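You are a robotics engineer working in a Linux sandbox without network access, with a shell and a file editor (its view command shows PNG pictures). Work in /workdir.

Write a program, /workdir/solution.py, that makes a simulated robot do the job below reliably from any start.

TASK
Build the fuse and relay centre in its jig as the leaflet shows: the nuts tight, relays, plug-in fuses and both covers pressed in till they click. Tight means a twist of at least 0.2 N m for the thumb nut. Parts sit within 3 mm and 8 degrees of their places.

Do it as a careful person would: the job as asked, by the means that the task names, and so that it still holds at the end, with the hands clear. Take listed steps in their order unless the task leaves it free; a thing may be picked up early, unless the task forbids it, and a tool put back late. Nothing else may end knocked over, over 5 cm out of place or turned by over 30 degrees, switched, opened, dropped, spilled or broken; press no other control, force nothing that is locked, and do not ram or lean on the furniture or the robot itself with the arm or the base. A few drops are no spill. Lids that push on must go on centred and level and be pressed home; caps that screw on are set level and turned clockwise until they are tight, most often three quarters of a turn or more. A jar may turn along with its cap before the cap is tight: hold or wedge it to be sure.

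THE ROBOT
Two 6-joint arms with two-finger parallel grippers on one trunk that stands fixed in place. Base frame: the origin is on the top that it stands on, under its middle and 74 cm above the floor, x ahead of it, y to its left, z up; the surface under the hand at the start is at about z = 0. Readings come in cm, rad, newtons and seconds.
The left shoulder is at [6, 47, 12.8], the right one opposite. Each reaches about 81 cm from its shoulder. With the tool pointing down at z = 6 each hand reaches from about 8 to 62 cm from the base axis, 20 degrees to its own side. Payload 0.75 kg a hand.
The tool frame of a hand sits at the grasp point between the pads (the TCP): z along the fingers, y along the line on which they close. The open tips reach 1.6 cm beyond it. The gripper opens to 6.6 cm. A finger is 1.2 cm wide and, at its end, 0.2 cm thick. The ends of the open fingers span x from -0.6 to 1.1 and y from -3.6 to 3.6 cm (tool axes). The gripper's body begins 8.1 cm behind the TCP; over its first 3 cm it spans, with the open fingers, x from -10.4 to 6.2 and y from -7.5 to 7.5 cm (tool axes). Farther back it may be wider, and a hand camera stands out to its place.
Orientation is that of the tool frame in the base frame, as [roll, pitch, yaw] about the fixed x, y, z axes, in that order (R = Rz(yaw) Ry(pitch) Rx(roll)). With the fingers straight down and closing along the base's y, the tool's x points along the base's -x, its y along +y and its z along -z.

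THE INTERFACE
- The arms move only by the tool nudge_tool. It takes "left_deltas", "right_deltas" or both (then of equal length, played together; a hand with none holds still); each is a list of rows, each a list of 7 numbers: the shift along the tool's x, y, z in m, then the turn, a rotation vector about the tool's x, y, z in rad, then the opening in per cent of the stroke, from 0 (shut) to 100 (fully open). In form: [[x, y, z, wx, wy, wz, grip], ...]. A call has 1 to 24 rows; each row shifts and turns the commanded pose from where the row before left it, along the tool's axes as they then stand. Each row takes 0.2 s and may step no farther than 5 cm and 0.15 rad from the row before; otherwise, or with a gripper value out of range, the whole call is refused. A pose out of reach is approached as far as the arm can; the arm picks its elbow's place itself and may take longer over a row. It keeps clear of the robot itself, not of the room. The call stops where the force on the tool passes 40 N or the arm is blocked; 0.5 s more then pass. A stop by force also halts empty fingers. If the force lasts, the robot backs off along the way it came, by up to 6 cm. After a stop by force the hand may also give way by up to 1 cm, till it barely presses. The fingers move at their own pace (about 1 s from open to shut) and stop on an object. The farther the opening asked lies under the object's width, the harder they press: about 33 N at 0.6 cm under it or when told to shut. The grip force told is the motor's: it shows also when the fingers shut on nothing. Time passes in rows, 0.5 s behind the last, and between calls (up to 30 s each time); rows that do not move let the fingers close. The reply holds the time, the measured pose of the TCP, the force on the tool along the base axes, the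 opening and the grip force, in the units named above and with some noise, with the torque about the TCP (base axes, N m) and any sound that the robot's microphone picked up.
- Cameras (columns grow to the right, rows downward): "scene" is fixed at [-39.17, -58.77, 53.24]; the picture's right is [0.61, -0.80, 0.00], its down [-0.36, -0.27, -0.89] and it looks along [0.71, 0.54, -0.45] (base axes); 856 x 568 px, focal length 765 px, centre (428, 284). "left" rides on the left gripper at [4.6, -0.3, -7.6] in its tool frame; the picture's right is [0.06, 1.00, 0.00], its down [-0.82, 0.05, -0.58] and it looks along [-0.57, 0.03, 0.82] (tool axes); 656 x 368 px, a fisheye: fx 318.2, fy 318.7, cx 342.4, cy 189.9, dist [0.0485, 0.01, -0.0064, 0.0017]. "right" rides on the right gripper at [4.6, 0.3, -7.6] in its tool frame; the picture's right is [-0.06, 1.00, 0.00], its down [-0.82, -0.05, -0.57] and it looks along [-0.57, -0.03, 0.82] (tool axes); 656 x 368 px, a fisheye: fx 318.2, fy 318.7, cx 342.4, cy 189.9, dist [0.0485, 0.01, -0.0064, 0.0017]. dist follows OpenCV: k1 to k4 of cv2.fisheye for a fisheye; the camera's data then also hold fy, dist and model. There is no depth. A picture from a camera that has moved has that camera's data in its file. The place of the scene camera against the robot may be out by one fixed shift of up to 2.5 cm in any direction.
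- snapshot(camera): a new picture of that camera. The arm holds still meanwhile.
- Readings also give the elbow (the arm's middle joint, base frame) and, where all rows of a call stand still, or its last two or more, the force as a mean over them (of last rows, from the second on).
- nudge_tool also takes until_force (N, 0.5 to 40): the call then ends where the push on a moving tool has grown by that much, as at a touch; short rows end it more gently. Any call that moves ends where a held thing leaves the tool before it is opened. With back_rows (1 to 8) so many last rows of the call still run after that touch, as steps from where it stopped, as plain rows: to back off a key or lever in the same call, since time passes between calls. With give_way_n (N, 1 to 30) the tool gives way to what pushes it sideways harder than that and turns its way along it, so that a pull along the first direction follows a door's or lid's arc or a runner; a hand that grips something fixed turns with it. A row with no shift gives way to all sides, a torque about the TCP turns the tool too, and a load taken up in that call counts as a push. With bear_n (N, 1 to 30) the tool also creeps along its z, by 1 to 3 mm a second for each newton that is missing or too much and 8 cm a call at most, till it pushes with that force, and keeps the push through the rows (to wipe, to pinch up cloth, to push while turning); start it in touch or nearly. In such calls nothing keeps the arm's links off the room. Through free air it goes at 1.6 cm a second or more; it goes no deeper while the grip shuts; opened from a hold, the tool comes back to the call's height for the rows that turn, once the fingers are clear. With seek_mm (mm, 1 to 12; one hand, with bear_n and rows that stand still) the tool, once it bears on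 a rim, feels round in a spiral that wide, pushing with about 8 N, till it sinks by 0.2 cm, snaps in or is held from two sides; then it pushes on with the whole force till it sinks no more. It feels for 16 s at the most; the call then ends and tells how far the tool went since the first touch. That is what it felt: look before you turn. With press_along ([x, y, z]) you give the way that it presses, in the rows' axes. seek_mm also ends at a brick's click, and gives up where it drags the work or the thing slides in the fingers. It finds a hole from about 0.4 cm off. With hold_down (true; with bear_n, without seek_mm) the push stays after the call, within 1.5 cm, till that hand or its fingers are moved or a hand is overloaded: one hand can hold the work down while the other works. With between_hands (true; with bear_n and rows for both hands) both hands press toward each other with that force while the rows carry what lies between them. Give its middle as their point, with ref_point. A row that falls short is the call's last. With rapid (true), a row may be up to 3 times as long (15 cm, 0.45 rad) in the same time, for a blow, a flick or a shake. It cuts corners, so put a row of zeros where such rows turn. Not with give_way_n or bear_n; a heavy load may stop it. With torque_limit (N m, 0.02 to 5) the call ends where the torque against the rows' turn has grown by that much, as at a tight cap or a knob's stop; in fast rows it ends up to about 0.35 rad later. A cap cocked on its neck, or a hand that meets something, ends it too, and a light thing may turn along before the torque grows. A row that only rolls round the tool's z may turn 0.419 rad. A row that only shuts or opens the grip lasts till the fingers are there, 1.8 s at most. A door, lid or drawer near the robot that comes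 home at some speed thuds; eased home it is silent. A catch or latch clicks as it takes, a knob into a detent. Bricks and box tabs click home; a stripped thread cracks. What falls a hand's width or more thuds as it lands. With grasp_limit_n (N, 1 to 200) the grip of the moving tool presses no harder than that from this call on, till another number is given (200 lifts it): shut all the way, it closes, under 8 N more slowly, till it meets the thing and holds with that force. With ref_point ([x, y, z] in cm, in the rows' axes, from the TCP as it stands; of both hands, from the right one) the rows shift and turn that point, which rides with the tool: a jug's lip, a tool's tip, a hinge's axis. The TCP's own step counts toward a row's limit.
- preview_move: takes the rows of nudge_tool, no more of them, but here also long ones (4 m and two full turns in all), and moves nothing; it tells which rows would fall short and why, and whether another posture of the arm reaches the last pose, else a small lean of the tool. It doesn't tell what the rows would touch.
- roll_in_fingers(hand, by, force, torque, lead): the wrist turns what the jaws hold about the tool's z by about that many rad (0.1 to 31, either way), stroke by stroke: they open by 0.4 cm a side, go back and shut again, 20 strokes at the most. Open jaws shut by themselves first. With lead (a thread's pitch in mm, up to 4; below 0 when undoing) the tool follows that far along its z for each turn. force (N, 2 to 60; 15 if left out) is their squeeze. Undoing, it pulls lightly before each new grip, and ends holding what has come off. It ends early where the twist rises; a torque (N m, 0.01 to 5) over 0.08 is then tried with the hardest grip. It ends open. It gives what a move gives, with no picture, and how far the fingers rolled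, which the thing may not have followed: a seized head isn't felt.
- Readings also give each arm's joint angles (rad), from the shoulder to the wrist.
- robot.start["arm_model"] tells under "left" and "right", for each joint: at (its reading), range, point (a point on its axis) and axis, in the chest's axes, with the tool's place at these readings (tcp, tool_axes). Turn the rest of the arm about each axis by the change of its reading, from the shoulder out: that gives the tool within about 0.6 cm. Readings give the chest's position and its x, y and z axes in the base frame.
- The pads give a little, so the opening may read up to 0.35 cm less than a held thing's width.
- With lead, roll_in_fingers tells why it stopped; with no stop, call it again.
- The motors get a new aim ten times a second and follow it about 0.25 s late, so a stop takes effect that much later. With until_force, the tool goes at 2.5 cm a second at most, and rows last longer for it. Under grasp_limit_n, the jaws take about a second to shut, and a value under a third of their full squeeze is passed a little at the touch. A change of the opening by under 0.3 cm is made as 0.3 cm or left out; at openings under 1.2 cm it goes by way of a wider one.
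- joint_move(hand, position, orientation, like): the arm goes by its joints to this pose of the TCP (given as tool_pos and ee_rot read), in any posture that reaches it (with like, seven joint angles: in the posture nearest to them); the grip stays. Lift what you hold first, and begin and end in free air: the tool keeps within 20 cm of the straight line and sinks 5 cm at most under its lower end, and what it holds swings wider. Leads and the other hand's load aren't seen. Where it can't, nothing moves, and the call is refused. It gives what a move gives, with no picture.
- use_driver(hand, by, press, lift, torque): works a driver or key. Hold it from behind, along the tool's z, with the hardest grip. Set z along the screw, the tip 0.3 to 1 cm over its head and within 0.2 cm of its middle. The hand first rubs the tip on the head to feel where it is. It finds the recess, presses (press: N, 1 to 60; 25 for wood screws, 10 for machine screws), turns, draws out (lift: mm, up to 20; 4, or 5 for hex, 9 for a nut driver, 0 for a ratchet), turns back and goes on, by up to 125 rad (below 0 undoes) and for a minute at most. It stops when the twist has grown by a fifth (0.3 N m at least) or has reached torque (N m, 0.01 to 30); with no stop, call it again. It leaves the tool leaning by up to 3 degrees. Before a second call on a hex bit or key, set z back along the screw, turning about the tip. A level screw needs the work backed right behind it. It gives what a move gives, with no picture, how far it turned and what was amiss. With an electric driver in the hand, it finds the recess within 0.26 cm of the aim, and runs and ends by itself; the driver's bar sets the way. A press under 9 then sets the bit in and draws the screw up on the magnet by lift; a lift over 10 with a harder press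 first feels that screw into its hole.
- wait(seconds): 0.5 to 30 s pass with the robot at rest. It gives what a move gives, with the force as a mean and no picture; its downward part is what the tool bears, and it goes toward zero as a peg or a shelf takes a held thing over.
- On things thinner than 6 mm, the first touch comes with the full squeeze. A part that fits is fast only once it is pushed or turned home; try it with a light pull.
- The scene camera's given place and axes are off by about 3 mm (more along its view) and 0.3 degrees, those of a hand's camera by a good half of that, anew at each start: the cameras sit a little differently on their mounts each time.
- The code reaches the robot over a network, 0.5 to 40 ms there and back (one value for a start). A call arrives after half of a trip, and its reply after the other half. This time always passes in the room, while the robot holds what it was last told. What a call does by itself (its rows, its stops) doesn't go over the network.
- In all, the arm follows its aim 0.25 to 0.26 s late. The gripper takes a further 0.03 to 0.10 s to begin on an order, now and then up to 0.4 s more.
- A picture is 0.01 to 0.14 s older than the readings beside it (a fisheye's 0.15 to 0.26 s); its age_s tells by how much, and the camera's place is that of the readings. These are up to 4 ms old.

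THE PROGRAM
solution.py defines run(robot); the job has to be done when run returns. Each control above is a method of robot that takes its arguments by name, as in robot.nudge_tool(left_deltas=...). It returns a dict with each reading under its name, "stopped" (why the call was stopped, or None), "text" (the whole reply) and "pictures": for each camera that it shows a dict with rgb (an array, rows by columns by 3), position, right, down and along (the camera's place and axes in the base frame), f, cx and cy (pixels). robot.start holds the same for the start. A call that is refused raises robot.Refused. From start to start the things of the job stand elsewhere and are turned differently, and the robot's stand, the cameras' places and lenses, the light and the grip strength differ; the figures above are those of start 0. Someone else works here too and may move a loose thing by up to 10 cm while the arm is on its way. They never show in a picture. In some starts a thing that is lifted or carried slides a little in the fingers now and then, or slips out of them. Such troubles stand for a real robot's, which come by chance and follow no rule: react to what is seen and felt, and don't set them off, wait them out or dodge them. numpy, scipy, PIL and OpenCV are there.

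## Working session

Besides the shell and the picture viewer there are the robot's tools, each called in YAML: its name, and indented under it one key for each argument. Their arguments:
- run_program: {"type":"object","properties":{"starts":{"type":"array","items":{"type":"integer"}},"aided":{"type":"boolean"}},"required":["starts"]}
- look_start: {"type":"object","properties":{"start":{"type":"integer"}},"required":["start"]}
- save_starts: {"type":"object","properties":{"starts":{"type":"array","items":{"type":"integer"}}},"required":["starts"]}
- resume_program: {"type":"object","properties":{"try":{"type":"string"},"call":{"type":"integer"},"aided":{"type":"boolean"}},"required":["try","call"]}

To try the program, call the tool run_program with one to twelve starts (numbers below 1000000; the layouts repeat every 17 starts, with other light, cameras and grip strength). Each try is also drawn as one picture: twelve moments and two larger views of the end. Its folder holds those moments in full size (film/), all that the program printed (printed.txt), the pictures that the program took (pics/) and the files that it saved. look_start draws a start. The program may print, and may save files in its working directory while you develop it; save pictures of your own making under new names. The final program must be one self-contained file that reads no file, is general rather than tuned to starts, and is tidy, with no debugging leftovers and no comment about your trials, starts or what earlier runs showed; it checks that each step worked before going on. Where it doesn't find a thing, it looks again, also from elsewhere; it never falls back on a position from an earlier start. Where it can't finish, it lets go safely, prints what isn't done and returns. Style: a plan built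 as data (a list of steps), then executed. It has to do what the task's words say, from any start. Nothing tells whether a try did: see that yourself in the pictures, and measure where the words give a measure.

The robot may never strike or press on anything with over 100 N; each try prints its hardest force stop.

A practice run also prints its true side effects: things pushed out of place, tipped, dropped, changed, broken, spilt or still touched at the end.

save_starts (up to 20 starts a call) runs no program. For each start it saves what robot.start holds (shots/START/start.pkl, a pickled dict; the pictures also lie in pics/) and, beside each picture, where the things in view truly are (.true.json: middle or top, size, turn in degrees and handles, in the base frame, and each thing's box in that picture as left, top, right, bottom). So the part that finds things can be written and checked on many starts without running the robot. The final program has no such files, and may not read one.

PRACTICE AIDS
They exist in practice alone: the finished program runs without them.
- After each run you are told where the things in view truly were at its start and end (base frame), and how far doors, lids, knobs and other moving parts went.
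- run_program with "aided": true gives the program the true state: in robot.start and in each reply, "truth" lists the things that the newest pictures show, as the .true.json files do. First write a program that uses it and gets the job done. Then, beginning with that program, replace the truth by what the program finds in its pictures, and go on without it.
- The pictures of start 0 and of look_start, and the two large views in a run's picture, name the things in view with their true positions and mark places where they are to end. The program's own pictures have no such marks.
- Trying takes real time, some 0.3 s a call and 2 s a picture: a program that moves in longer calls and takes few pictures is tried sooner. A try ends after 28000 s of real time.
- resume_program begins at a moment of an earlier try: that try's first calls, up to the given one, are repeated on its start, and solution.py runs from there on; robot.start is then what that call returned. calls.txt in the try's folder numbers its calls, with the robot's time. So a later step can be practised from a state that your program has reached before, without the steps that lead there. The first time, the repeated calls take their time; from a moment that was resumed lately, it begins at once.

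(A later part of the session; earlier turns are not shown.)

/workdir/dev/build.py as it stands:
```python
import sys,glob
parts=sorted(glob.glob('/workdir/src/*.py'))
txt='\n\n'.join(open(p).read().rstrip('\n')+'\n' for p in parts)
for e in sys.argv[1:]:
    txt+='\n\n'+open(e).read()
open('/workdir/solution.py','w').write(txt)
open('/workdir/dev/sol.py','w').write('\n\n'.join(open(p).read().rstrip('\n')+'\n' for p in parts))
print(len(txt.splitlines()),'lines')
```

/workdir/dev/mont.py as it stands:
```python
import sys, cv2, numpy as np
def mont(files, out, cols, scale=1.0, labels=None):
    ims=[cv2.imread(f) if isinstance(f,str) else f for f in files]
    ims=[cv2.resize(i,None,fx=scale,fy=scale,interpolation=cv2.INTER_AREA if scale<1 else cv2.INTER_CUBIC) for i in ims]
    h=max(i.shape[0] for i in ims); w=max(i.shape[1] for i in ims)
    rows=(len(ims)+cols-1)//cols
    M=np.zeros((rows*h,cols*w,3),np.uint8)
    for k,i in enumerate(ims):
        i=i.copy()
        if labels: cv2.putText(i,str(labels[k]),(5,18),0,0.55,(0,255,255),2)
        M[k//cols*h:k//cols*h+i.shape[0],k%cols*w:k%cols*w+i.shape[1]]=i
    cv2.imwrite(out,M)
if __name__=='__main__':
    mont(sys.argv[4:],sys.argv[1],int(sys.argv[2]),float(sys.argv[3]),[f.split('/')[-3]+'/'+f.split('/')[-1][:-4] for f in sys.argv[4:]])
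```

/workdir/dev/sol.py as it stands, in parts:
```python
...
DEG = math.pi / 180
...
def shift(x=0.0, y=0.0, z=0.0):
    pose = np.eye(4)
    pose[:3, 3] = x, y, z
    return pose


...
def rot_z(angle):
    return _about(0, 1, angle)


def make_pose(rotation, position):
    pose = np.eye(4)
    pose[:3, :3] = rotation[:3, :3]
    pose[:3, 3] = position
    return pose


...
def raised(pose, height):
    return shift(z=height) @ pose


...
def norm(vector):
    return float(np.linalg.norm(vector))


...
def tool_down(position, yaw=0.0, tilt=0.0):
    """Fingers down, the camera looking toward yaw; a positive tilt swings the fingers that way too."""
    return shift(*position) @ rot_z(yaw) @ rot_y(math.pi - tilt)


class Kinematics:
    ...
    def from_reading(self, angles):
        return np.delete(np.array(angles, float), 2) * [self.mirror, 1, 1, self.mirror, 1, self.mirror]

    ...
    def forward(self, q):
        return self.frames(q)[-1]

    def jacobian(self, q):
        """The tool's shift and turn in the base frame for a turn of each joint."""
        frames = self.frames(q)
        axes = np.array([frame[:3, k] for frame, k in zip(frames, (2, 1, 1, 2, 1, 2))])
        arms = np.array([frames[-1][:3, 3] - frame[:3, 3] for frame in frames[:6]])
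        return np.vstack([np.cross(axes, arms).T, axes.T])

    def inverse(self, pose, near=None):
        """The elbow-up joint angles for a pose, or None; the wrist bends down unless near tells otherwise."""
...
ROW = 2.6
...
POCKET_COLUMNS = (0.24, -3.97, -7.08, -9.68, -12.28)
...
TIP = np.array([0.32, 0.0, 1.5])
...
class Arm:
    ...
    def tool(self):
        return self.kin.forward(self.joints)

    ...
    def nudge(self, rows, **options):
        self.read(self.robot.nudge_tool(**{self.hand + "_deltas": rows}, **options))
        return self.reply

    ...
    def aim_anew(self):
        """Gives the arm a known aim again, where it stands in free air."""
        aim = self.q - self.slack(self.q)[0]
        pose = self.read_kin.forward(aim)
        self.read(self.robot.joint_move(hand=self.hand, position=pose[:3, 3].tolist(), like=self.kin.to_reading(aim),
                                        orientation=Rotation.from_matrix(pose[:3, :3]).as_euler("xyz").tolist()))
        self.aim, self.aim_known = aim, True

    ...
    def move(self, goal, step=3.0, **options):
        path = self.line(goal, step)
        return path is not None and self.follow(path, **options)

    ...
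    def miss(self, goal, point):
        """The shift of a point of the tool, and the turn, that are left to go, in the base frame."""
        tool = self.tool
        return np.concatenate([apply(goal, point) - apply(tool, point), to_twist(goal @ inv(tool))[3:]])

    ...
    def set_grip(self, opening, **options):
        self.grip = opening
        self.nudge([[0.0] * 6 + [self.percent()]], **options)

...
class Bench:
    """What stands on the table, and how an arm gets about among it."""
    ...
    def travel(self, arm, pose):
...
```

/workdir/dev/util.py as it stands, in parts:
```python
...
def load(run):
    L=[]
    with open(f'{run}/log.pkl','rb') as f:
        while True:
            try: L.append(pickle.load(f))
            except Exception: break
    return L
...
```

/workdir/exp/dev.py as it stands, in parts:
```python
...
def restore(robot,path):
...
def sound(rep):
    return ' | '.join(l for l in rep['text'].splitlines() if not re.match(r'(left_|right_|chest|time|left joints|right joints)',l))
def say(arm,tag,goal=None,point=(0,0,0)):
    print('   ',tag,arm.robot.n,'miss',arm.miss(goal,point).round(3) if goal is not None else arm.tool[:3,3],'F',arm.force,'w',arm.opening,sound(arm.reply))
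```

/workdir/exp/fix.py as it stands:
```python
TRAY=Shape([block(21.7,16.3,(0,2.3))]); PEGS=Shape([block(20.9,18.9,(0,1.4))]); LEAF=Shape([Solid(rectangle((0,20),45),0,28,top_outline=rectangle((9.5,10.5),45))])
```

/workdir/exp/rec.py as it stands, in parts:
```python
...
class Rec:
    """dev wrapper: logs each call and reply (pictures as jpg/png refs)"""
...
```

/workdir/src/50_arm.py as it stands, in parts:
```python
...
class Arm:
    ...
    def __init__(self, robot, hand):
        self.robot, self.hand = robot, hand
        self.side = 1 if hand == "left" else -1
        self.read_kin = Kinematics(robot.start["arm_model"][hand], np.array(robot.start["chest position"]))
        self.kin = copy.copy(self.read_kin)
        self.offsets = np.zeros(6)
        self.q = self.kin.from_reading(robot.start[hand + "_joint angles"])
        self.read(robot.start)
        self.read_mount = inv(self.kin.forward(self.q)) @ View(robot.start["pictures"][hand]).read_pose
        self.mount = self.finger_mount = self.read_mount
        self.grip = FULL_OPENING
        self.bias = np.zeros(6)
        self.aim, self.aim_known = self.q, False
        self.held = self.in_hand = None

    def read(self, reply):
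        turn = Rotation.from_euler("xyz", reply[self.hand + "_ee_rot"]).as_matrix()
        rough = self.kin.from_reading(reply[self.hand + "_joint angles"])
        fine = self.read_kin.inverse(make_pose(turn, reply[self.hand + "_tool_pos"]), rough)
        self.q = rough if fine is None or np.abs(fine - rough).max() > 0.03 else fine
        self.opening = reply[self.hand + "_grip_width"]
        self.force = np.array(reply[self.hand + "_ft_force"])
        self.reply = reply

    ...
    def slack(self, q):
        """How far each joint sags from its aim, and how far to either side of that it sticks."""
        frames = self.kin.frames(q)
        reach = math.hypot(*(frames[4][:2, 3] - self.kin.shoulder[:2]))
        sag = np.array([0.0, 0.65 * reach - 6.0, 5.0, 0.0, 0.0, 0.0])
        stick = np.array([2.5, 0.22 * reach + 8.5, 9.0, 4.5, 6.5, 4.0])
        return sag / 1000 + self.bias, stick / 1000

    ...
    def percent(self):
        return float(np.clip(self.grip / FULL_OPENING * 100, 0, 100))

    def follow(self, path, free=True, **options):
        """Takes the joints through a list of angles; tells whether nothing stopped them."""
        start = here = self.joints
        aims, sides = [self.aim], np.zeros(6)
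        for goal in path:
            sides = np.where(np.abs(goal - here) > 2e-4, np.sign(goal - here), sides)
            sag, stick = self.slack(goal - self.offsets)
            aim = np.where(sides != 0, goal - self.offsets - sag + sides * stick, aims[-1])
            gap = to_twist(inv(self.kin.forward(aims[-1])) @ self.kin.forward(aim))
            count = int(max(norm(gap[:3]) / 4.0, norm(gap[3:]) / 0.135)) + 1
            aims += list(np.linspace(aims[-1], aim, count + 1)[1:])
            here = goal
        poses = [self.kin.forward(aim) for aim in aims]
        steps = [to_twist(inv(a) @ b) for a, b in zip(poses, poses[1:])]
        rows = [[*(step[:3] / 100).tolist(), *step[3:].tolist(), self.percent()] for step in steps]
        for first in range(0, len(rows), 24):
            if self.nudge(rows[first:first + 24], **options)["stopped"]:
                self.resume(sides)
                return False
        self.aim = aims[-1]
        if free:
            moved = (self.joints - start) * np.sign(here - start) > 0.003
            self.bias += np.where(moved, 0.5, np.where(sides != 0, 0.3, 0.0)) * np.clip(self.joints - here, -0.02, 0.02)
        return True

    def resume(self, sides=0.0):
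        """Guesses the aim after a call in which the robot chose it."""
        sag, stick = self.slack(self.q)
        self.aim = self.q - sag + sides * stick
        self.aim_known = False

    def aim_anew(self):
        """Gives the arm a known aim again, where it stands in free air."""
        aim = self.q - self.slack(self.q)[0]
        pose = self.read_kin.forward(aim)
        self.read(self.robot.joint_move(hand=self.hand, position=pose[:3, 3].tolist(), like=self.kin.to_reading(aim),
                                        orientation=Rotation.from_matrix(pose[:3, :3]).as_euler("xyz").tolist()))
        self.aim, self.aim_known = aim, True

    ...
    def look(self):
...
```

View /workdir/tmp/a.png

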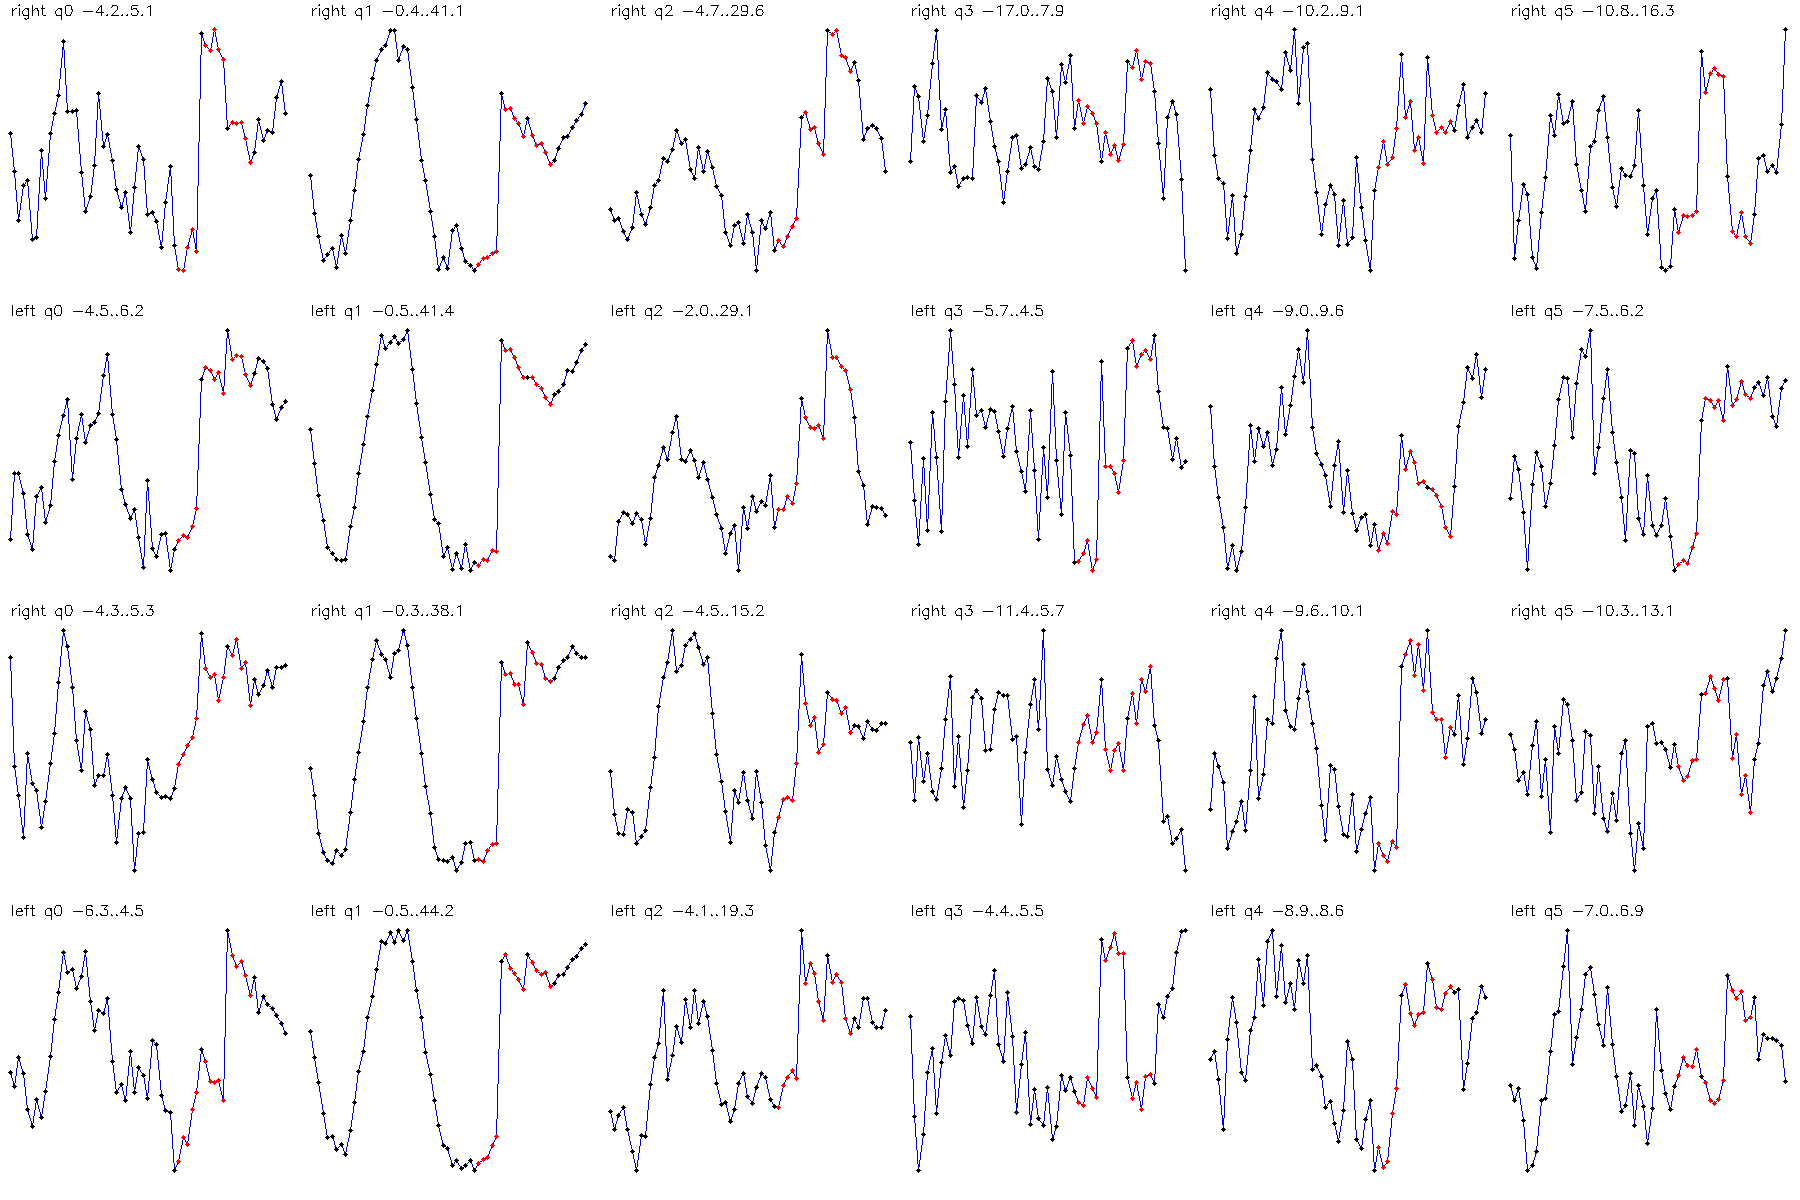

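```bash
cd /workdir; export OMP_NUM_THREADS=1 OPENBLAS_NUM_THREADS=1; python3 - <<'E'
import sys,glob; sys.path.insert(0,'dev')
from util import *
L=load('runs/011_start0'); last=None
for n,name,kw,rep,dt in L:
    if 'right_tool_pos' in rep: last=rep
    if name=='note:id' and kw['hand']=='right' and (38<kw['t']<82 or kw['t']<22):
        r=np.delete(last['right_joint angles'],2)
        print(kw['tag'][0],kw['t'],last['right_tool_pos'],last['right_ee_rot'],((r-kw['aim'])*1000).round(0),((kw['q']-r)*1000).round(0))
E
```

```text
s 15.0 [32.48, -9.22, 13.24] [3.138, -0.785, 1.572] [ 2. 17.  4. -5.  3.  3.] [-1. -1.  0. -1.  1.  2.]
r 15.7 [32.48, -9.15, 13.36] [3.132, -0.792, 1.578] [ -1.  12.   1.   4.   0. -13.] [ 0. -3.  2. -2. -1.  4.]
r 16.5 [32.4, -9.21, 13.21] [-3.138, -0.79, 1.564] [-2.  7.  3.  3. -3. -8.] [-0. -2. -0. -2.  0.  3.]
r 17.2 [32.22, -9.18, 13.11] [-3.129, -0.787, 1.559] [-1.  2.  2.  1. -6. -3.] [-0. -1. -1. -4.  3.  2.]
r 18.0 [32.14, -9.12, 12.82] [-3.117, -0.785, 1.548] [-2.  2.  1.  3. -9. -7.] [ 1.  0. -1. -4.  1.  5.]
r 18.7 [31.93, -9.17, 12.45] [-3.098, -0.782, 1.538] [-4.  4.  1.  4. -5. -9.] [ 1. -1.  1.  1.  1.  0.]
r 19.4 [31.72, -9.23, 12.15] [-3.084, -0.779, 1.525] [ -3.   1.   7.   8.  -8. -11.] [ 0. -1. -0. -0. -1.  1.]
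r 20.2 [31.45, -9.19, 11.62] [-3.068, -0.766, 1.52] [ 0.  6.  4.  1. -7. -8.] [-0. -1. -0. -3. -0.  4.]
r 20.9 [31.3, -9.2, 11.52] [-3.049, -0.765, 1.504] [-1.  3.  1. -2. -5. -1.] [-0. -1.  1.  1.  1.  1.]
r 21.6 [31.27, -9.25, 11.42] [-3.051, -0.759, 1.508] [ 0.  8.  4. -6.  0.  4.] [ 1.  0.  1. -1. -1.  3.]
r 38.5 [32.16, -9.15, 12.62] [-3.11, -0.783, 1.541] [-2.  7.  1.  3. -7. -3.] [ 0. -1. -0. -2. -1.  1.]
r 39.2 [31.98, -9.11, 12.41] [-3.096, -0.778, 1.538] [-2.  7. -2.  1. -3. -5.] [-1.  0. -2. -4.  2.  4.]
r 39.9 [31.75, -9.2, 12.11] [-3.084, -0.777, 1.529] [ -3.   4.   3.   5.  -6. -11.] [-0. -1. -0. -1.  1.  1.]
r 40.6 [31.58, -9.15, 11.93] [-3.077, -0.774, 1.526] [ -2.   1.   2.   5.  -9. -13.] [-0.  0. -1. -2.  1.  3.]
r 41.4 [31.33, -9.14, 11.6] [-3.06, -0.77, 1.513] [  1.   3.   3.   5.  -8. -11.] [-1. -3.  1. -0. -2.  1.]
r 42.1 [30.68, -9.23, 10.56] [-3.002, -0.749, 1.477] [-3.  0. -1.  0. -3. -6.] [-0. -0. -1. -3. -1.  2.]
w 43.1 [30.64, -9.26, 10.5] [-2.998, -0.749, 1.475] [-3.  0. -1.  0. -3. -7.] [-1.  0.  1.  0.  1.  1.]
w 44.1 [30.62, -9.27, 10.46] [-2.996, -0.747, 1.475] [-3.  0. -1.  0. -3. -7.] [-1.  2. -0. -2.  3.  3.]
w 45.6 [30.59, -9.26, 10.42] [-2.995, -0.747, 1.473] [-3.  2.  1.  0. -3. -7.] [-0. -0. -1. -0.  1.  3.]
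w 48.2 [30.52, -9.28, 10.34] [-2.993, -0.745, 1.473] [-3.  2.  3.  0. -1. -7.] [ 0.  0. -1. -1. -0.  3.]
w 52.7 [30.48, -9.34, 10.28] [-2.99, -0.743, 1.472] [-2.  4.  5.  2. -1. -7.] [-1. -1. -2. -4.  2.  3.]
r 53.4 [31.99, -9.38, 12.14] [-3.105, -0.766, 1.543] [ 4. 31. 18. -3.  5. 10.] [ 1. -1. -1. -3.  2.  4.]
w 54.4 [32.09, -9.37, 12.27] [-3.114, -0.77, 1.547] [ 4. 27. 18. -3.  2. 10.] [ 1.  0.  0. -0.  0. -0.]
w 55.5 [32.13, -9.35, 12.33] [-3.115, -0.77, 1.548] [ 4. 27. 16. -3.  2. 10.] [ 0.  0. -0. -2.  1.  2.]
w 57.0 [32.17, -9.32, 12.41] [-3.119, -0.772, 1.548] [ 4. 27. 14. -3.  2. 10.] [ 1. -1.  2. -1. -3.  2.]
w 59.5 [32.23, -9.31, 12.51] [-3.123, -0.773, 1.552] [ 4. 25. 13. -3.  0. 10.] [ 0. -0.  1. -3.  0.  2.]
w 64.0 [32.32, -9.27, 12.69] [-3.128, -0.777, 1.553] [ 4. 24. 11. -3.  0. 10.] [-0. -1.  1. -1. -2.  1.]
r 64.7 [33.99, -9.71, 15.79] [2.992, -0.81, 1.664] [ 3. 26. 31.  6.  4. -3.] [-2. -0. -1. -2.  3.  3.]
w 65.8 [34.08, -9.7, 15.96] [2.976, -0.811, 1.677] [  1.  23.  30.   6.   1. -10.] [ 1. -0. -1. -2.  1.  4.]
w 66.8 [34.09, -9.7, 16.04] [2.974, -0.813, 1.677] [  1.  23.  30.   6.   1. -10.] [ 0. -2. -0. -1. -0.  3.]
w 68.3 [34.16, -9.66, 16.13] [2.971, -0.813, 1.679] [  1.  21.  28.   6.   1. -10.] [ 1.  0. -2. -4.  0.  6.]
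w 70.8 [34.19, -9.66, 16.23] [2.967, -0.815, 1.682] [  1.  21.  26.   6.   1. -10.] [-0. -1. -0. -2. -0.  3.]
w 75.3 [34.24, -9.66, 16.4] [2.962, -0.817, 1.686] [  1.  19.  24.   6.  -1. -10.] [-1. -1. -0. -2.  3.  3.]
r 76.0 [34.27, -9.7, 16.39] [2.96, -0.815, 1.686] [ 1. 21. 25.  2. -0. -6.] [-1. -2.  0. -1.  1.  1.]
r 76.8 [34.3, -9.67, 16.44] [2.959, -0.813, 1.687] [ 2. 20. 24.  1.  1. -4.] [-0.  0. -2. -5.  2.  6.]
r 77.5 [34.53, -9.6, 16.72] [2.944, -0.813, 1.7] [ 0. 22. 14. -6.  4.  0.] [ 1.  1. -0. -3.  1.  2.]
r 78.2 [34.6, -9.55, 16.84] [2.941, -0.819, 1.697] [ 1. 23. 15.  1. -0. -1.] [ 0. -0.  0. -3.  1.  1.]
r 79.0 [34.63, -9.55, 16.87] [2.941, -0.82, 1.696] [ 1. 25. 14.  2.  1. -0.] [-0. -0.  2. -2.  1.  1.]
r 79.7 [34.63, -9.52, 16.91] [2.936, -0.819, 1.702] [ 2. 26. 15.  3.  1. -3.] [ 1. -1.  0. -4.  0.  3.]
r 80.4 [34.72, -9.54, 16.97] [2.93, -0.816, 1.705] [ 2. 28. 13. -3.  2.  1.] [ 1. -1.  1. -4. -2.  5.]
r 81.2 [34.87, -9.58, 17.07] [2.929, -0.813, 1.703] [  2.  29.  10. -12.   3.  10.] [ 0. -1. -1. -5.  1.  6.]
```

```bash
cd /workdir; cat > exp/sysid2.py <<'E'
np.set_printoptions(precision=2,suppress=True,linewidth=200)
def run(robot):
    robot=Rec(robot,False); b=Bench(robot); h='right'; arm=b.arms[h]; arm.aim_anew(); arm.move(make_pose(arm.tool,(26,-14,26)))
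    b.travel(arm,tool_down([26,-12,20],-90*DEG,-45*DEG)); arm.aim_anew()
    P=[arm.kin.forward(arm.aim)]
    def step(tag,d,rows=1,still=0,**kw):
        loc=P[0][:3,:3].T@np.array(d,float)/100/rows
        arm.nudge([[*loc.tolist(),0,0,0,100]]*rows+[[0,0,0,0,0,0,100]]*still,**kw); P[0]=shift(*d)@P[0]
        r=arm.kin.from_reading(arm.reply[h+'_joint angles']); a=arm.kin.inverse(P[0])
        print(tag,arm.reply['time'],(np.array(arm.reply[h+'_tool_pos'])-P[0][:3,3])*10,((r-a)*1000).round(0))
    step('big',(0,0,-2))
    for _ in range(8): step('zero',(0,0,0))
    for _ in range(10): step('z-2mm',(0,0,-.2))
    for _ in range(6): step('z-2mm,4rows',(0,0,-.2),4)
    for _ in range(6): step('z-2mm,still3',(0,0,-.2),1,3)
    for _ in range(6): step('z-2mm,until',(0,0,-.2),1,0,until_force=30)
    for _ in range(5): step('z-10mm',(0,0,-1))
E
export OMP_NUM_THREADS=1 OPENBLAS_NUM_THREADS=1; python3 dev/build.py exp/rec.py exp/sysid2.py
```

```text
1465 lines
```

run_program:
  starts: [0]
  aided: true

```text
start 0: the program ran to its end; ended at 44 s after 46 calls; force stops 0; side effects: none; picture: runs/012_start0/film.png
truly, at the start (base frame, cm): copper busbar middle [37.4, 42.6, 2.0], turned -53.0 degrees; strip fuse middle [18.1, 18.9, 0.7], turned -57.0 degrees; strip fuse middle [43.0, 19.3, 0.7], turned 100.0 degrees; power relay middle [40.2, -13.2, 1.5], turned 21.0 degrees; power relay middle [17.6, -14.7, 1.3], turned -61.0 degrees; micro relay middle [20.9, -5.7, 0.8], turned -111.0 degrees; micro relay middle [9.3, -3.5, 0.8], turned 91.0 degrees; plug-in fuse middle [44.0, -12.0, 0.5], turned 33.0 degrees; plug-in fuse middle [42.6, 6.3, 0.5], turned 58.0 degrees; plug-in fuse middle [40.8, 0.0, 0.5], turned -20.0 degrees; plug-in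 fuse middle [15.9, -5.3, 0.5], turned -105.0 degrees; plug-in fuse middle [4.8, -21.7, 0.5], turned -119.0 degrees; plug-in fuse middle [35.1, -18.1, 0.5], turned -27.0 degrees; thumb nut middle [41.4, 31.9, 1.9], turned 162.0 degrees; thumb nut middle [33.9, 48.7, 1.1], turned -123.0 degrees; thumb nut middle [9.7, 25.7, 1.1], turned -129.0 degrees
truly, at the end (base frame, cm): copper busbar middle [37.4, 42.6, 2.0], turned -53.0 degrees; strip fuse middle [18.1, 18.9, 0.7], turned -57.0 degrees; strip fuse middle [43.0, 19.3, 0.7], turned 100.0 degrees; power relay middle [40.2, -13.2, 1.5], turned 21.0 degrees; power relay middle [17.6, -14.7, 1.3], turned -61.0 degrees; micro relay middle [20.9, -5.7, 0.8], turned -111.0 degrees; micro relay middle [9.3, -3.5, 0.8], turned 91.0 degrees; plug-in fuse middle [44.0, -12.0, 0.5], turned 33.0 degrees; plug-in fuse middle [42.6, 6.3, 0.5], turned 58.0 degrees; plug-in fuse middle [40.8, 0.0, 0.5], turned -20.0 degrees; plug-in fuse middle [15.9, -5.3, 0.5], turned -105.0 degrees; plug-in fuse middle [4.8, -21.7, 0.5], turned -119.0 degrees; plug-in fuse middle [35.1, -18.1, 0.5], turned -27.0 degrees; thumb nut middle [41.4, 31.9, 1.9], turned 162.0 degrees; thumb nut middle [33.9, 48.7, 1.1], turned -123.0 degrees; thumb nut middle [9.7, 25.7, 1.1], turned -129.0 degrees

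zero 10.3 [-0.49 -0.53 -1.13] [  2.   2.  -1. -11.   5.  10.]
zero 11.0 [-0.49 -0.53 -1.33] [  2.   2.  -1. -11.   5.  10.]
zero 11.7 [-0.59 -0.63 -1.53] [  2.   2.  -1. -11.   3.  10.]
zero 12.5 [-0.99 -0.53 -1.83] [  2.   2.  -1. -11.   3.  10.]
zero 13.2 [-0.99 -0.53 -2.03] [  2.   2.  -1. -11.   3.  10.]
z-2mm 13.9 [-0.29  0.07 -1.03] [  2.   4.  -4. -12.   6.  10.]
z-2mm 14.7 [0.21 0.47 0.87] [  2.   3.  -8. -16.   8.  15.]
z-2mm 15.4 [-0.79 -0.23  0.67] [  2.   1.  -6. -13.   7.  12.]
z-2mm 16.1 [-0.49  0.37  0.77] [  2.   1.  -7. -12.   6.  12.]
z-2mm 16.8 [-0.49  0.27  0.37] [  2.   2.  -8. -12.   8.  11.]
z-2mm 17.6 [-0.89 -0.23  0.37] [  2.   1.  -5. -13.   8.  12.]
z-2mm 18.3 [-0.49  0.07  1.07] [  2.  -0.  -8. -15.   8.  13.]
z-2mm 19.0 [-0.49 -0.23  0.47] [  0.   2.  -7. -12.  10.   7.]
z-2mm 19.8 [ 0.21 -0.13  0.37] [  0.   3.  -8. -11.   8.  11.]
z-2mm 20.5 [ 0.11  0.07 -0.33] [  0.   3.  -7. -11.   7.   8.]
z-2mm,4rows 21.8 [ 0.11 -0.63  0.67] [  0.   0.  -7. -16.  10.  16.]
z-2mm,4rows 23.1 [ 0.01 -0.23  1.37] [  0.   1.  -8. -16.  11.  13.]
z-2mm,4rows 24.5 [-0.19 -0.33  0.67] [  0.   1.  -8. -12.   8.  10.]
z-2mm,4rows 25.8 [-0.89 -0.93  0.67] [ -2.  -2.  -5. -12.  11.   7.]
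z-2mm,4rows 27.1 [-0.49 -1.13  0.27] [ -2.   1.  -3. -10.  10.   5.]
z-2mm,4rows 28.4 [-0.49 -1.13  0.67] [ -2.  -2.  -4. -12.  12.   7.]
z-2mm,still3 29.8 [-0.49 -1.53  0.17] [-3. -1. -3. -9. 10.  5.]
z-2mm,still3 31.1 [-0.19 -1.53 -0.23] [ -3.  -1.  -0. -10.  10.   2.]
z-2mm,still3 32.4 [-0.09 -1.83  0.37] [ -3.  -1.  -3. -11.  12.   7.]
z-2mm,still3 33.8 [ 0.01 -1.93  0.57] [ -5.  -1.  -3. -12.  13.   7.]
z-2mm,still3 35.1 [ 0.01 -1.83  1.27] [ -5.  -3.  -5. -15.  13.  10.]
z-2mm,still3 36.4 [ 0.41 -1.53  1.37] [ -5.  -2.  -6. -15.  13.  11.]
z-2mm,until 37.1 [ 0.31 -1.53  1.27] [ -3.  -3.  -4. -14.   9.  12.]
z-2mm,until 37.9 [ 0.01 -1.53  0.77] [ -3.  -3.  -2. -15.   9.   8.]
z-2mm,until 38.6 [ 0.51 -0.93  0.47] [ -3.  -0.  -5. -12.   8.   8.]
z-2mm,until 39.3 [ 0.91 -0.53  0.47] [ -3.   3.  -6. -13.   8.   9.]
z-2mm,until 40.1 [ 0.51 -0.83 -0.13] [ -3.   1.  -5. -12.   7.   6.]
z-2mm,until 40.8 [-0.09 -1.13 -0.13] [ -3.   1.  -2. -10.   8.   7.]
z-10mm 41.5 [ 0.11 -1.23  1.97] [ -3.  -4.  -5. -19.   9.  16.]
z-10mm 42.2 [-0.29 -1.33  1.57] [ -3.  -4.  -3. -21.  10.  16.]
z-10mm 43.0 [-0.79 -1.53  1.97] [ -3.  -6.  -2. -22.  12.  17.]
z-10mm 43.7 [-0.19 -0.73  2.47] [ -3.  -5.  -5. -25.  12.  21.]
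z-10mm 44.4 [-0.89 -1.53  1.67] [ -3.  -8.   0. -19.   8.  14.]
```

```bash
cd /workdir; head -22 $(ls -d runs/* | tail -1)/printed.txt | cut -c1-260
```

```text
big 7.4 [-0.09 -0.23  0.07] [  2.   1.  -5. -13.   6.  12.]
zero 8.1 [-0.29 -0.33 -0.33] [  2.   1.  -3. -11.   5.  10.]
zero 8.8 [-0.39 -0.43 -0.63] [  2.   1.  -3. -11.   5.  10.]
zero 9.6 [-0.49 -0.43 -0.83] [  2.   1.  -3. -11.   5.  10.]
zero 10.3 [-0.49 -0.53 -1.13] [  2.   2.  -1. -11.   5.  10.]
zero 11.0 [-0.49 -0.53 -1.33] [  2.   2.  -1. -11.   5.  10.]
zero 11.7 [-0.59 -0.63 -1.53] [  2.   2.  -1. -11.   3.  10.]
zero 12.5 [-0.99 -0.53 -1.83] [  2.   2.  -1. -11.   3.  10.]
zero 13.2 [-0.99 -0.53 -2.03] [  2.   2.  -1. -11.   3.  10.]
z-2mm 13.9 [-0.29  0.07 -1.03] [  2.   4.  -4. -12.   6.  10.]
z-2mm 14.7 [0.21 0.47 0.87] [  2.   3.  -8. -16.   8.  15.]
z-2mm 15.4 [-0.79 -0.23  0.67] [  2.   1.  -6. -13.   7.  12.]
z-2mm 16.1 [-0.49  0.37  0.77] [  2.   1.  -7. -12.   6.  12.]
z-2mm 16.8 [-0.49  0.27  0.37] [  2.   2.  -8. -12.   8.  11.]
z-2mm 17.6 [-0.89 -0.23  0.37] [  2.   1.  -5. -13.   8.  12.]
z-2mm 18.3 [-0.49  0.07  1.07] [  2.  -0.  -8. -15.   8.  13.]
z-2mm 19.0 [-0.49 -0.23  0.47] [  0.   2.  -7. -12.  10.   7.]
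z-2mm 19.8 [ 0.21 -0.13  0.37] [  0.   3.  -8. -11.   8.  11.]
z-2mm 20.5 [ 0.11  0.07 -0.33] [  0.   3.  -7. -11.   7.   8.]
z-2mm,4rows 21.8 [ 0.11 -0.63  0.67] [  0.   0.  -7. -16.  10.  16.]
z-2mm,4rows 23.1 [ 0.01 -0.23  1.37] [  0.   1.  -8. -16.  11.  13.]
z-2mm,4rows 24.5 [-0.19 -0.33  0.67] [  0.   1.  -8. -12.   8.  10.]
```

```bash
cd /workdir; python3 - <<'E'
p='src/50_arm.py'; s=open(p).read()
a=s.index("        turn = Rotation.from_euler"); b=s.index("        self.opening = reply")
s=s[:a]+'''        """Takes over a reply; the joint readings are coarse, so they are made to agree with the tool's position."""
        rough = self.kin.from_reading(reply[self.hand + "_joint angles"])
        gap = reply[self.hand + "_tool_pos"] - self.read_kin.forward(rough)[:3, 3]
        self.q = rough + np.linalg.lstsq(self.read_kin.jacobian(rough)[:3], gap, rcond=0.03)[0]
'''+s[b:]
s=s.replace("np.where(moved, 0.5, np.where(sides != 0, 0.3, 0.0))","np.where(moved, 0.7, np.where(sides != 0, 0.4, 0.0))")
s=s.replace("np.abs(goal - here) > 2e-4","np.abs(goal - here) > 6e-4")
s=s.replace("stick = np.array([2.5,","stick = np.array([2.0,")
open(p,'w').write(s)
E
cat > exp/skill2.py <<'E'
def tr(arm,P):
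    return [(t['centre'],t['tilt']) for t in arm.reply.get('truth',[]) if 'centre' in t and norm(np.array(t['centre'])-P)<2.5]
def run(robot):
    robot=Rec(robot,True); b,ex=restore(robot,'/workdir/runs/010_start0/ck/102.pkl'); arm=b.arms['right']; part=arm.held; arm.held=None; arm.aim_known=False
    part.pose=b.box.pose@shift(ROW,POCKET_COLUMNS[3],3.9)@rot_z(90*DEG); part.fitted=True; P=part.pose[:3,3]
    T=tool_down(P+[0,0,1.7],0,0)@shift(-.32,0,-1.44); arm.grip=1.2
    b.travel(arm,raised(T,2.5))
    for h in (1.6,.9,.4,.1): arm.move(raised(T,h)); say(arm,'down',raised(T,h))
    for f in (6,12,18,24,30):
        arm.nudge([[0.]*6+[arm.percent()]]*8,bear_n=f); say(arm,'bear %d'%f,T); print(tr(arm,P))
    for k in range(3):
        arm.nudge([[0,0,.002,0,0,0,arm.percent()]]*4); say(arm,'push',T); print(tr(arm,P))
    arm.resume(); arm.move(raised(T,3),free=False); arm.look(); print(tr(arm,P))
E
export OMP_NUM_THREADS=1 OPENBLAS_NUM_THREADS=1; python3 dev/build.py exp/rec.py exp/fix.py exp/dev.py exp/skill2.py
```

```text
1489 lines
```

resume_program:
  try: "010_start0"
  call: 119
  aided: true

```text
start 0: the program ran to its end; ended at 193 s after 18 calls; force stops 2, the hardest at 45 N; side effects: none; picture: runs/013_start0/film.png
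truly, at the start (base frame, cm): copper busbar middle [37.4, 42.6, 2.0], turned -53.0 degrees; strip fuse middle [18.1, 18.9, 0.7], turned -57.0 degrees; strip fuse middle [43.0, 19.3, 0.7], turned 100.0 degrees; power relay middle [40.2, -13.2, 1.5], turned 21.0 degrees; power relay middle [17.6, -14.7, 1.3], turned -61.0 degrees; micro relay middle [20.9, -5.7, 0.8], turned -111.0 degrees; micro relay middle [9.3, -3.5, 0.8], turned 91.0 degrees; plug-in fuse middle [44.0, -12.0, 0.5], turned 33.0 degrees; plug-in fuse middle [42.6, 6.3, 0.5], turned 58.0 degrees; plug-in fuse middle [40.8, 0.0, 0.5], turned -20.0 degrees; plug-in fuse middle [15.9, -5.3, 0.5], turned -105.0 degrees; plug-in fuse middle [4.8, -21.7, 0.5], turned -119.0 degrees; plug-in fuse middle [35.1, -18.1, 0.5], turned -27.0 degrees; thumb nut middle [41.4, 31.9, 1.9], turned 162.0 degrees; thumb nut middle [33.9, 48.7, 1.1], turned -123.0 degrees; thumb nut middle [9.7, 25.7, 1.1], turned -129.0 degrees
truly, at the end (base frame, cm): copper busbar middle [37.4, 42.6, 2.0], turned -53.0 degrees; strip fuse middle [18.1, 18.9, 0.7], turned -57.0 degrees; strip fuse middle [43.0, 19.3, 0.7], turned 100.0 degrees; power relay middle [40.2, -13.2, 1.5], turned 21.0 degrees; power relay middle [17.6, -14.7, 1.3], turned -61.0 degrees; micro relay middle [20.9, -5.7, 0.8], turned -111.0 degrees; micro relay middle [9.3, -3.5, 0.8], turned 91.0 degrees; plug-in fuse middle [44.0, -12.0, 0.5], turned 33.0 degrees; plug-in fuse middle [42.6, 6.3, 0.5], turned 58.0 degrees; plug-in fuse middle [40.8, 0.0, 0.5], turned -20.0 degrees; plug-in fuse middle [15.9, -5.3, 0.5], turned -105.0 degrees; plug-in fuse middle [33.3, -6.6, 4.0], turned -90.0 degrees; plug-in fuse middle [35.1, -18.1, 0.5], turned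 -27.0 degrees; thumb nut middle [41.4, 31.9, 1.9], turned 162.0 degrees; thumb nut middle [33.9, 48.7, 1.1], turned -123.0 degrees; thumb nut middle [9.7, 25.7, 1.1], turned -129.0 degrees
    down 106 miss [-0.1    0.058  0.845  0.017 -0.011  0.002] F [4.9 8.4 0.7] w 1.19 stops so far: 1, the hardest at 41 N
    down 107 miss [ 0.006 -0.181  0.451  0.008 -0.004 -0.002] F [6.1 8.4 0. ] w 1.19 stops so far: 1, the hardest at 41 N
    down 108 miss [ 0.031  0.066  0.573  0.009 -0.005 -0.001] F [6.4 8.7 0.4] w 1.19 stops so far: 1, the hardest at 41 N
    down 109 miss [ 0.04   0.085  0.311  0.008 -0.007  0.003] F [ 5.9  9.6 -0.1] w 1.19 stops so far: 1, the hardest at 41 N
    bear 6 110 miss [-0.134 -0.021  1.393 -0.017  0.011  0.009] F [2.7 4.9 1.5] w 1.19 stops so far: 1, the hardest at 41 N
[([33.3, -6.7, 3.9], 1)]
    bear 12 111 miss [-0.269 -0.126  1.915 -0.035  0.021  0.012] F [-3.1 -4.1 14.4] w 1.26 stops so far: 1, the hardest at 41 N
[([33.3, -6.6, 3.9], 0)]
    bear 18 112 miss [-0.27  -0.126  1.914 -0.037  0.022  0.012] F [-2.6 -3.4 20.6] w 1.27 stops so far: 1, the hardest at 41 N
[([33.3, -6.6, 3.9], 0)]
    bear 24 113 miss [-0.263 -0.146  1.901 -0.042  0.024  0.013] F [-5.1 -4.6 26.3] w 1.33 stops so far: 1, the hardest at 41 N
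[([33.3, -6.6, 3.9], 0)]
    bear 30 114 miss [-0.256 -0.155  1.889 -0.046  0.026  0.013] F [-6.1 -7.3 32.1] w 1.38 stops so far: 1, the hardest at 41 N
[([33.3, -6.6, 3.9], 0)]
    push 115 miss [-0.288 -0.164  1.898 -0.049  0.029  0.013] F [1.8 0.5 1.1] w 1.2 stops so far: 2, the hardest at 45 N | stopped in row 4 (right hand): the force on the tool passed its limit at 45 N (the readings are from after the stop); the commanded pose is now the measured one
[([33.3, -6.6, 3.9], 0)]
    push 116 miss [-0.33  -0.202  1.897 -0.053  0.031  0.013] F [-1.1 -1.7 10.8] w 1.27 stops so far: 2, the hardest at 45 N
[([33.3, -6.6, 3.9], 0)]
    push 117 miss [-0.324 -0.22   1.893 -0.061  0.036  0.013] F [-4.  -4.6 20.2] w 1.33 stops so far: 2, the hardest at 45 N
[([33.3, -6.6, 4.0], 0)]
[([33.3, -6.6, 4.0], 0)]
```

```bash
cd /workdir; python3 - <<'E'
p='src/50_arm.py'; s=open(p).read()
s=s.replace("        aim = self.q - self.slack(self.q)[0]\n        pose = self.read_kin","        self.bias = np.zeros(6)\n        aim = self.q - self.slack(self.q)[0]\n        pose = self.read_kin")
open(p,'w').write(s)
E
sed -i 's/T=tool_down(P+\[0,0,1.7\],0,0)@shift(-.32,0,-1.44); arm.grip=1.2/T=tool_down(P+[0,0,1.7],90*DEG,8*DEG)@shift(-.32,0,-1.44); arm.grip=1.2/' exp/skill2.py; export OMP_NUM_THREADS=1 OPENBLAS_NUM_THREADS=1; python3 dev/build.py exp/rec.py exp/fix.py exp/dev.py exp/skill2.py
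```

```text
1490 lines
```

resume_program:
  try: "010_start0"
  call: 119
  aided: true

```text
start 0: the program ran to its end; ended at 196 s after 19 calls; force stops 1, the hardest at 49 N; side effects: none; picture: runs/014_start0/film.png
truly, at the start (base frame, cm): copper busbar middle [37.4, 42.6, 2.0], turned -53.0 degrees; strip fuse middle [18.1, 18.9, 0.7], turned -57.0 degrees; strip fuse middle [43.0, 19.3, 0.7], turned 100.0 degrees; power relay middle [40.2, -13.2, 1.5], turned 21.0 degrees; power relay middle [17.6, -14.7, 1.3], turned -61.0 degrees; micro relay middle [20.9, -5.7, 0.8], turned -111.0 degrees; micro relay middle [9.3, -3.5, 0.8], turned 91.0 degrees; plug-in fuse middle [44.0, -12.0, 0.5], turned 33.0 degrees; plug-in fuse middle [42.6, 6.3, 0.5], turned 58.0 degrees; plug-in fuse middle [40.8, 0.0, 0.5], turned -20.0 degrees; plug-in fuse middle [15.9, -5.3, 0.5], turned -105.0 degrees; plug-in fuse middle [4.8, -21.7, 0.5], turned -119.0 degrees; plug-in fuse middle [35.1, -18.1, 0.5], turned -27.0 degrees; thumb nut middle [41.4, 31.9, 1.9], turned 162.0 degrees; thumb nut middle [33.9, 48.7, 1.1], turned -123.0 degrees; thumb nut middle [9.7, 25.7, 1.1], turned -129.0 degrees
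truly, at the end (base frame, cm): copper busbar middle [37.4, 42.6, 2.0], turned -53.0 degrees; strip fuse middle [18.1, 18.9, 0.7], turned -57.0 degrees; strip fuse middle [43.0, 19.3, 0.7], turned 100.0 degrees; power relay middle [40.2, -13.2, 1.5], turned 21.0 degrees; power relay middle [17.6, -14.7, 1.3], turned -61.0 degrees; micro relay middle [20.9, -5.7, 0.8], turned -111.0 degrees; micro relay middle [9.3, -3.5, 0.8], turned 91.0 degrees; plug-in fuse middle [44.0, -12.0, 0.5], turned 33.0 degrees; plug-in fuse middle [42.6, 6.3, 0.5], turned 58.0 degrees; plug-in fuse middle [40.8, 0.0, 0.5], turned -20.0 degrees; plug-in fuse middle [15.9, -5.3, 0.5], turned -105.0 degrees; plug-in fuse middle [33.3, -6.6, 3.9], turned -90.0 degrees; plug-in fuse middle [35.1, -18.1, 0.5], turned -27.0 degrees; thumb nut middle [41.4, 31.9, 1.9], turned 162.0 degrees; thumb nut middle [33.9, 48.7, 1.1], turned -123.0 degrees; thumb nut middle [9.7, 25.7, 1.1], turned -129.0 degrees
    down 107 miss [-0.015 -0.145  0.028 -0.002  0.001 -0.003] F [1.  1.3 3. ] w 1.19 stops so far: 1, the hardest at 41 N
    down 108 miss [ 0.014 -0.036  0.13  -0.002 -0.001  0.   ] F [1.5 1.5 3.2] w 1.19 stops so far: 1, the hardest at 41 N
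    down 109 miss [ 0.001  0.114 -0.017  0.     0.001 -0.001] F [1.2 1.8 3. ] w 1.19 stops so far: 1, the hardest at 41 N
    down 110 miss [-0.046 -0.025 -0.049 -0.004  0.002  0.001] F [1.6 1.8 3.1] w 1.19 stops so far: 1, the hardest at 41 N
    bear 6 111 miss [-0.021 -0.262 -0.114 -0.013  0.006  0.   ] F [-0.1 -1.2  6.4] w 1.19 stops so far: 1, the hardest at 41 N
[([33.3, -6.5, 3.9], 4)]
    bear 12 112 miss [-0.012 -0.291 -0.115 -0.015  0.007  0.   ] F [ 0.9  0.1 11.4] w 1.19 stops so far: 1, the hardest at 41 N
[([33.3, -6.5, 3.9], 4)]
    bear 18 113 miss [-0.045 -0.29  -0.116 -0.018  0.009  0.001] F [-0.1 -3.5 20.3] w 1.24 stops so far: 1, the hardest at 41 N
[([33.3, -6.5, 3.9], 4)]
    bear 24 114 miss [-0.056 -0.279 -0.127 -0.02   0.012 -0.   ] F [-2.  -6.  26.1] w 1.27 stops so far: 1, the hardest at 41 N
[([33.3, -6.5, 3.9], 4)]
    bear 30 115 miss [-0.067 -0.278 -0.127 -0.022  0.013  0.   ] F [ -5.6 -11.7  31.4] w 1.3 stops so far: 1, the hardest at 41 N
[([33.3, -6.5, 3.9], 4)]
    push 116 miss [-0.049 -0.289 -0.109 -0.023  0.012  0.001] F [-1.3 -1.2  4.2] w 1.24 stops so far: 2, the hardest at 49 N | stopped in row 4 (right hand): the force on the tool passed its limit at 49 N (the readings are from after the stop); the commanded pose is now the measured one
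[([33.3, -6.5, 3.9], 4)]
    push 117 miss [-0.051 -0.277 -0.12  -0.027  0.016  0.002] F [-1.3 -4.1 12.7] w 1.26 stops so far: 2, the hardest at 49 N
[([33.3, -6.5, 3.9], 4)]
    push 118 miss [-0.075 -0.285 -0.132 -0.033  0.02   0.003] F [ -6.9 -12.   22.4] w 1.32 stops so far: 2, the hardest at 49 N
[([33.3, -6.5, 3.9], 5)]
[([33.3, -6.6, 3.9], 0)]
```

```bash
cd /workdir; cat > exp/skill2.py <<'E'
def tr(arm,P):
    return [(t['centre'],t['tilt']) for t in arm.reply.get('truth',[]) if 'centre' in t and norm(np.array(t['centre'])-P)<3.5]
def run(robot):
    robot=Rec(robot,True); b,ex=restore(robot,'/workdir/runs/010_start0/ck/102.pkl'); arm=b.arms['right']; part=arm.held; arm.held=None; arm.aim_known=False
    part.pose=b.box.pose@shift(ROW,POCKET_COLUMNS[3],3.9)@rot_z(90*DEG); part.fitted=True; P=part.pose[:3,3]
    G=tool_down(P+[0,0,.6],90*DEG,0)@shift(-.32,0,-1.44); arm.grip=3.8
    b.travel(arm,raised(G,3))
    for h in (1.6,.8,0): arm.move(raised(G,h))
    arm.set_grip(2.0); say(arm,'grip',G); print(tr(arm,P))
    for h in (.1,.2,.3):
        arm.move(raised(G,h),free=False); say(arm,'pull',G); print(tr(arm,P))
    arm.move(G,free=False); arm.set_grip(3.8); print(tr(arm,P)); arm.move(raised(G,3),free=False)
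    T=tool_down(P+[0,0,1.7],0,0)@shift(-.32,0,-1.44); arm.grip=0
    b.travel(arm,raised(T,2.5))
    for h in (1.6,.9,.4,.15): arm.move(raised(T,h)); say(arm,'down',raised(T,h))
    for k in range(12):
        m=arm.miss(T,TIP)[:3]*[.7,.7,0]+[0,0,-.25]
        arm.nudge([[*(arm.tool[:3,:3].T@m/100).tolist(),0,0,0,0]]); say(arm,'push',T,TIP); print(tr(arm,P))
        if arm.reply['stopped']: break
    arm.resume(); arm.move(raised(T,3),free=False); arm.look(); print(tr(arm,P))
E
sed -i "s/(left_|right_|chest|time|left joints|right joints)/(left_|right_|chest|time|left joints|right joints|stops so far)/; s/return ' | '.join(l for/return ' | '.join(l[:70] for/" exp/dev.py; export OMP_NUM_THREADS=1 OPENBLAS_NUM_THREADS=1; python3 dev/build.py exp/rec.py exp/fix.py exp/dev.py exp/skill2.py
```

```text
1497 lines
```

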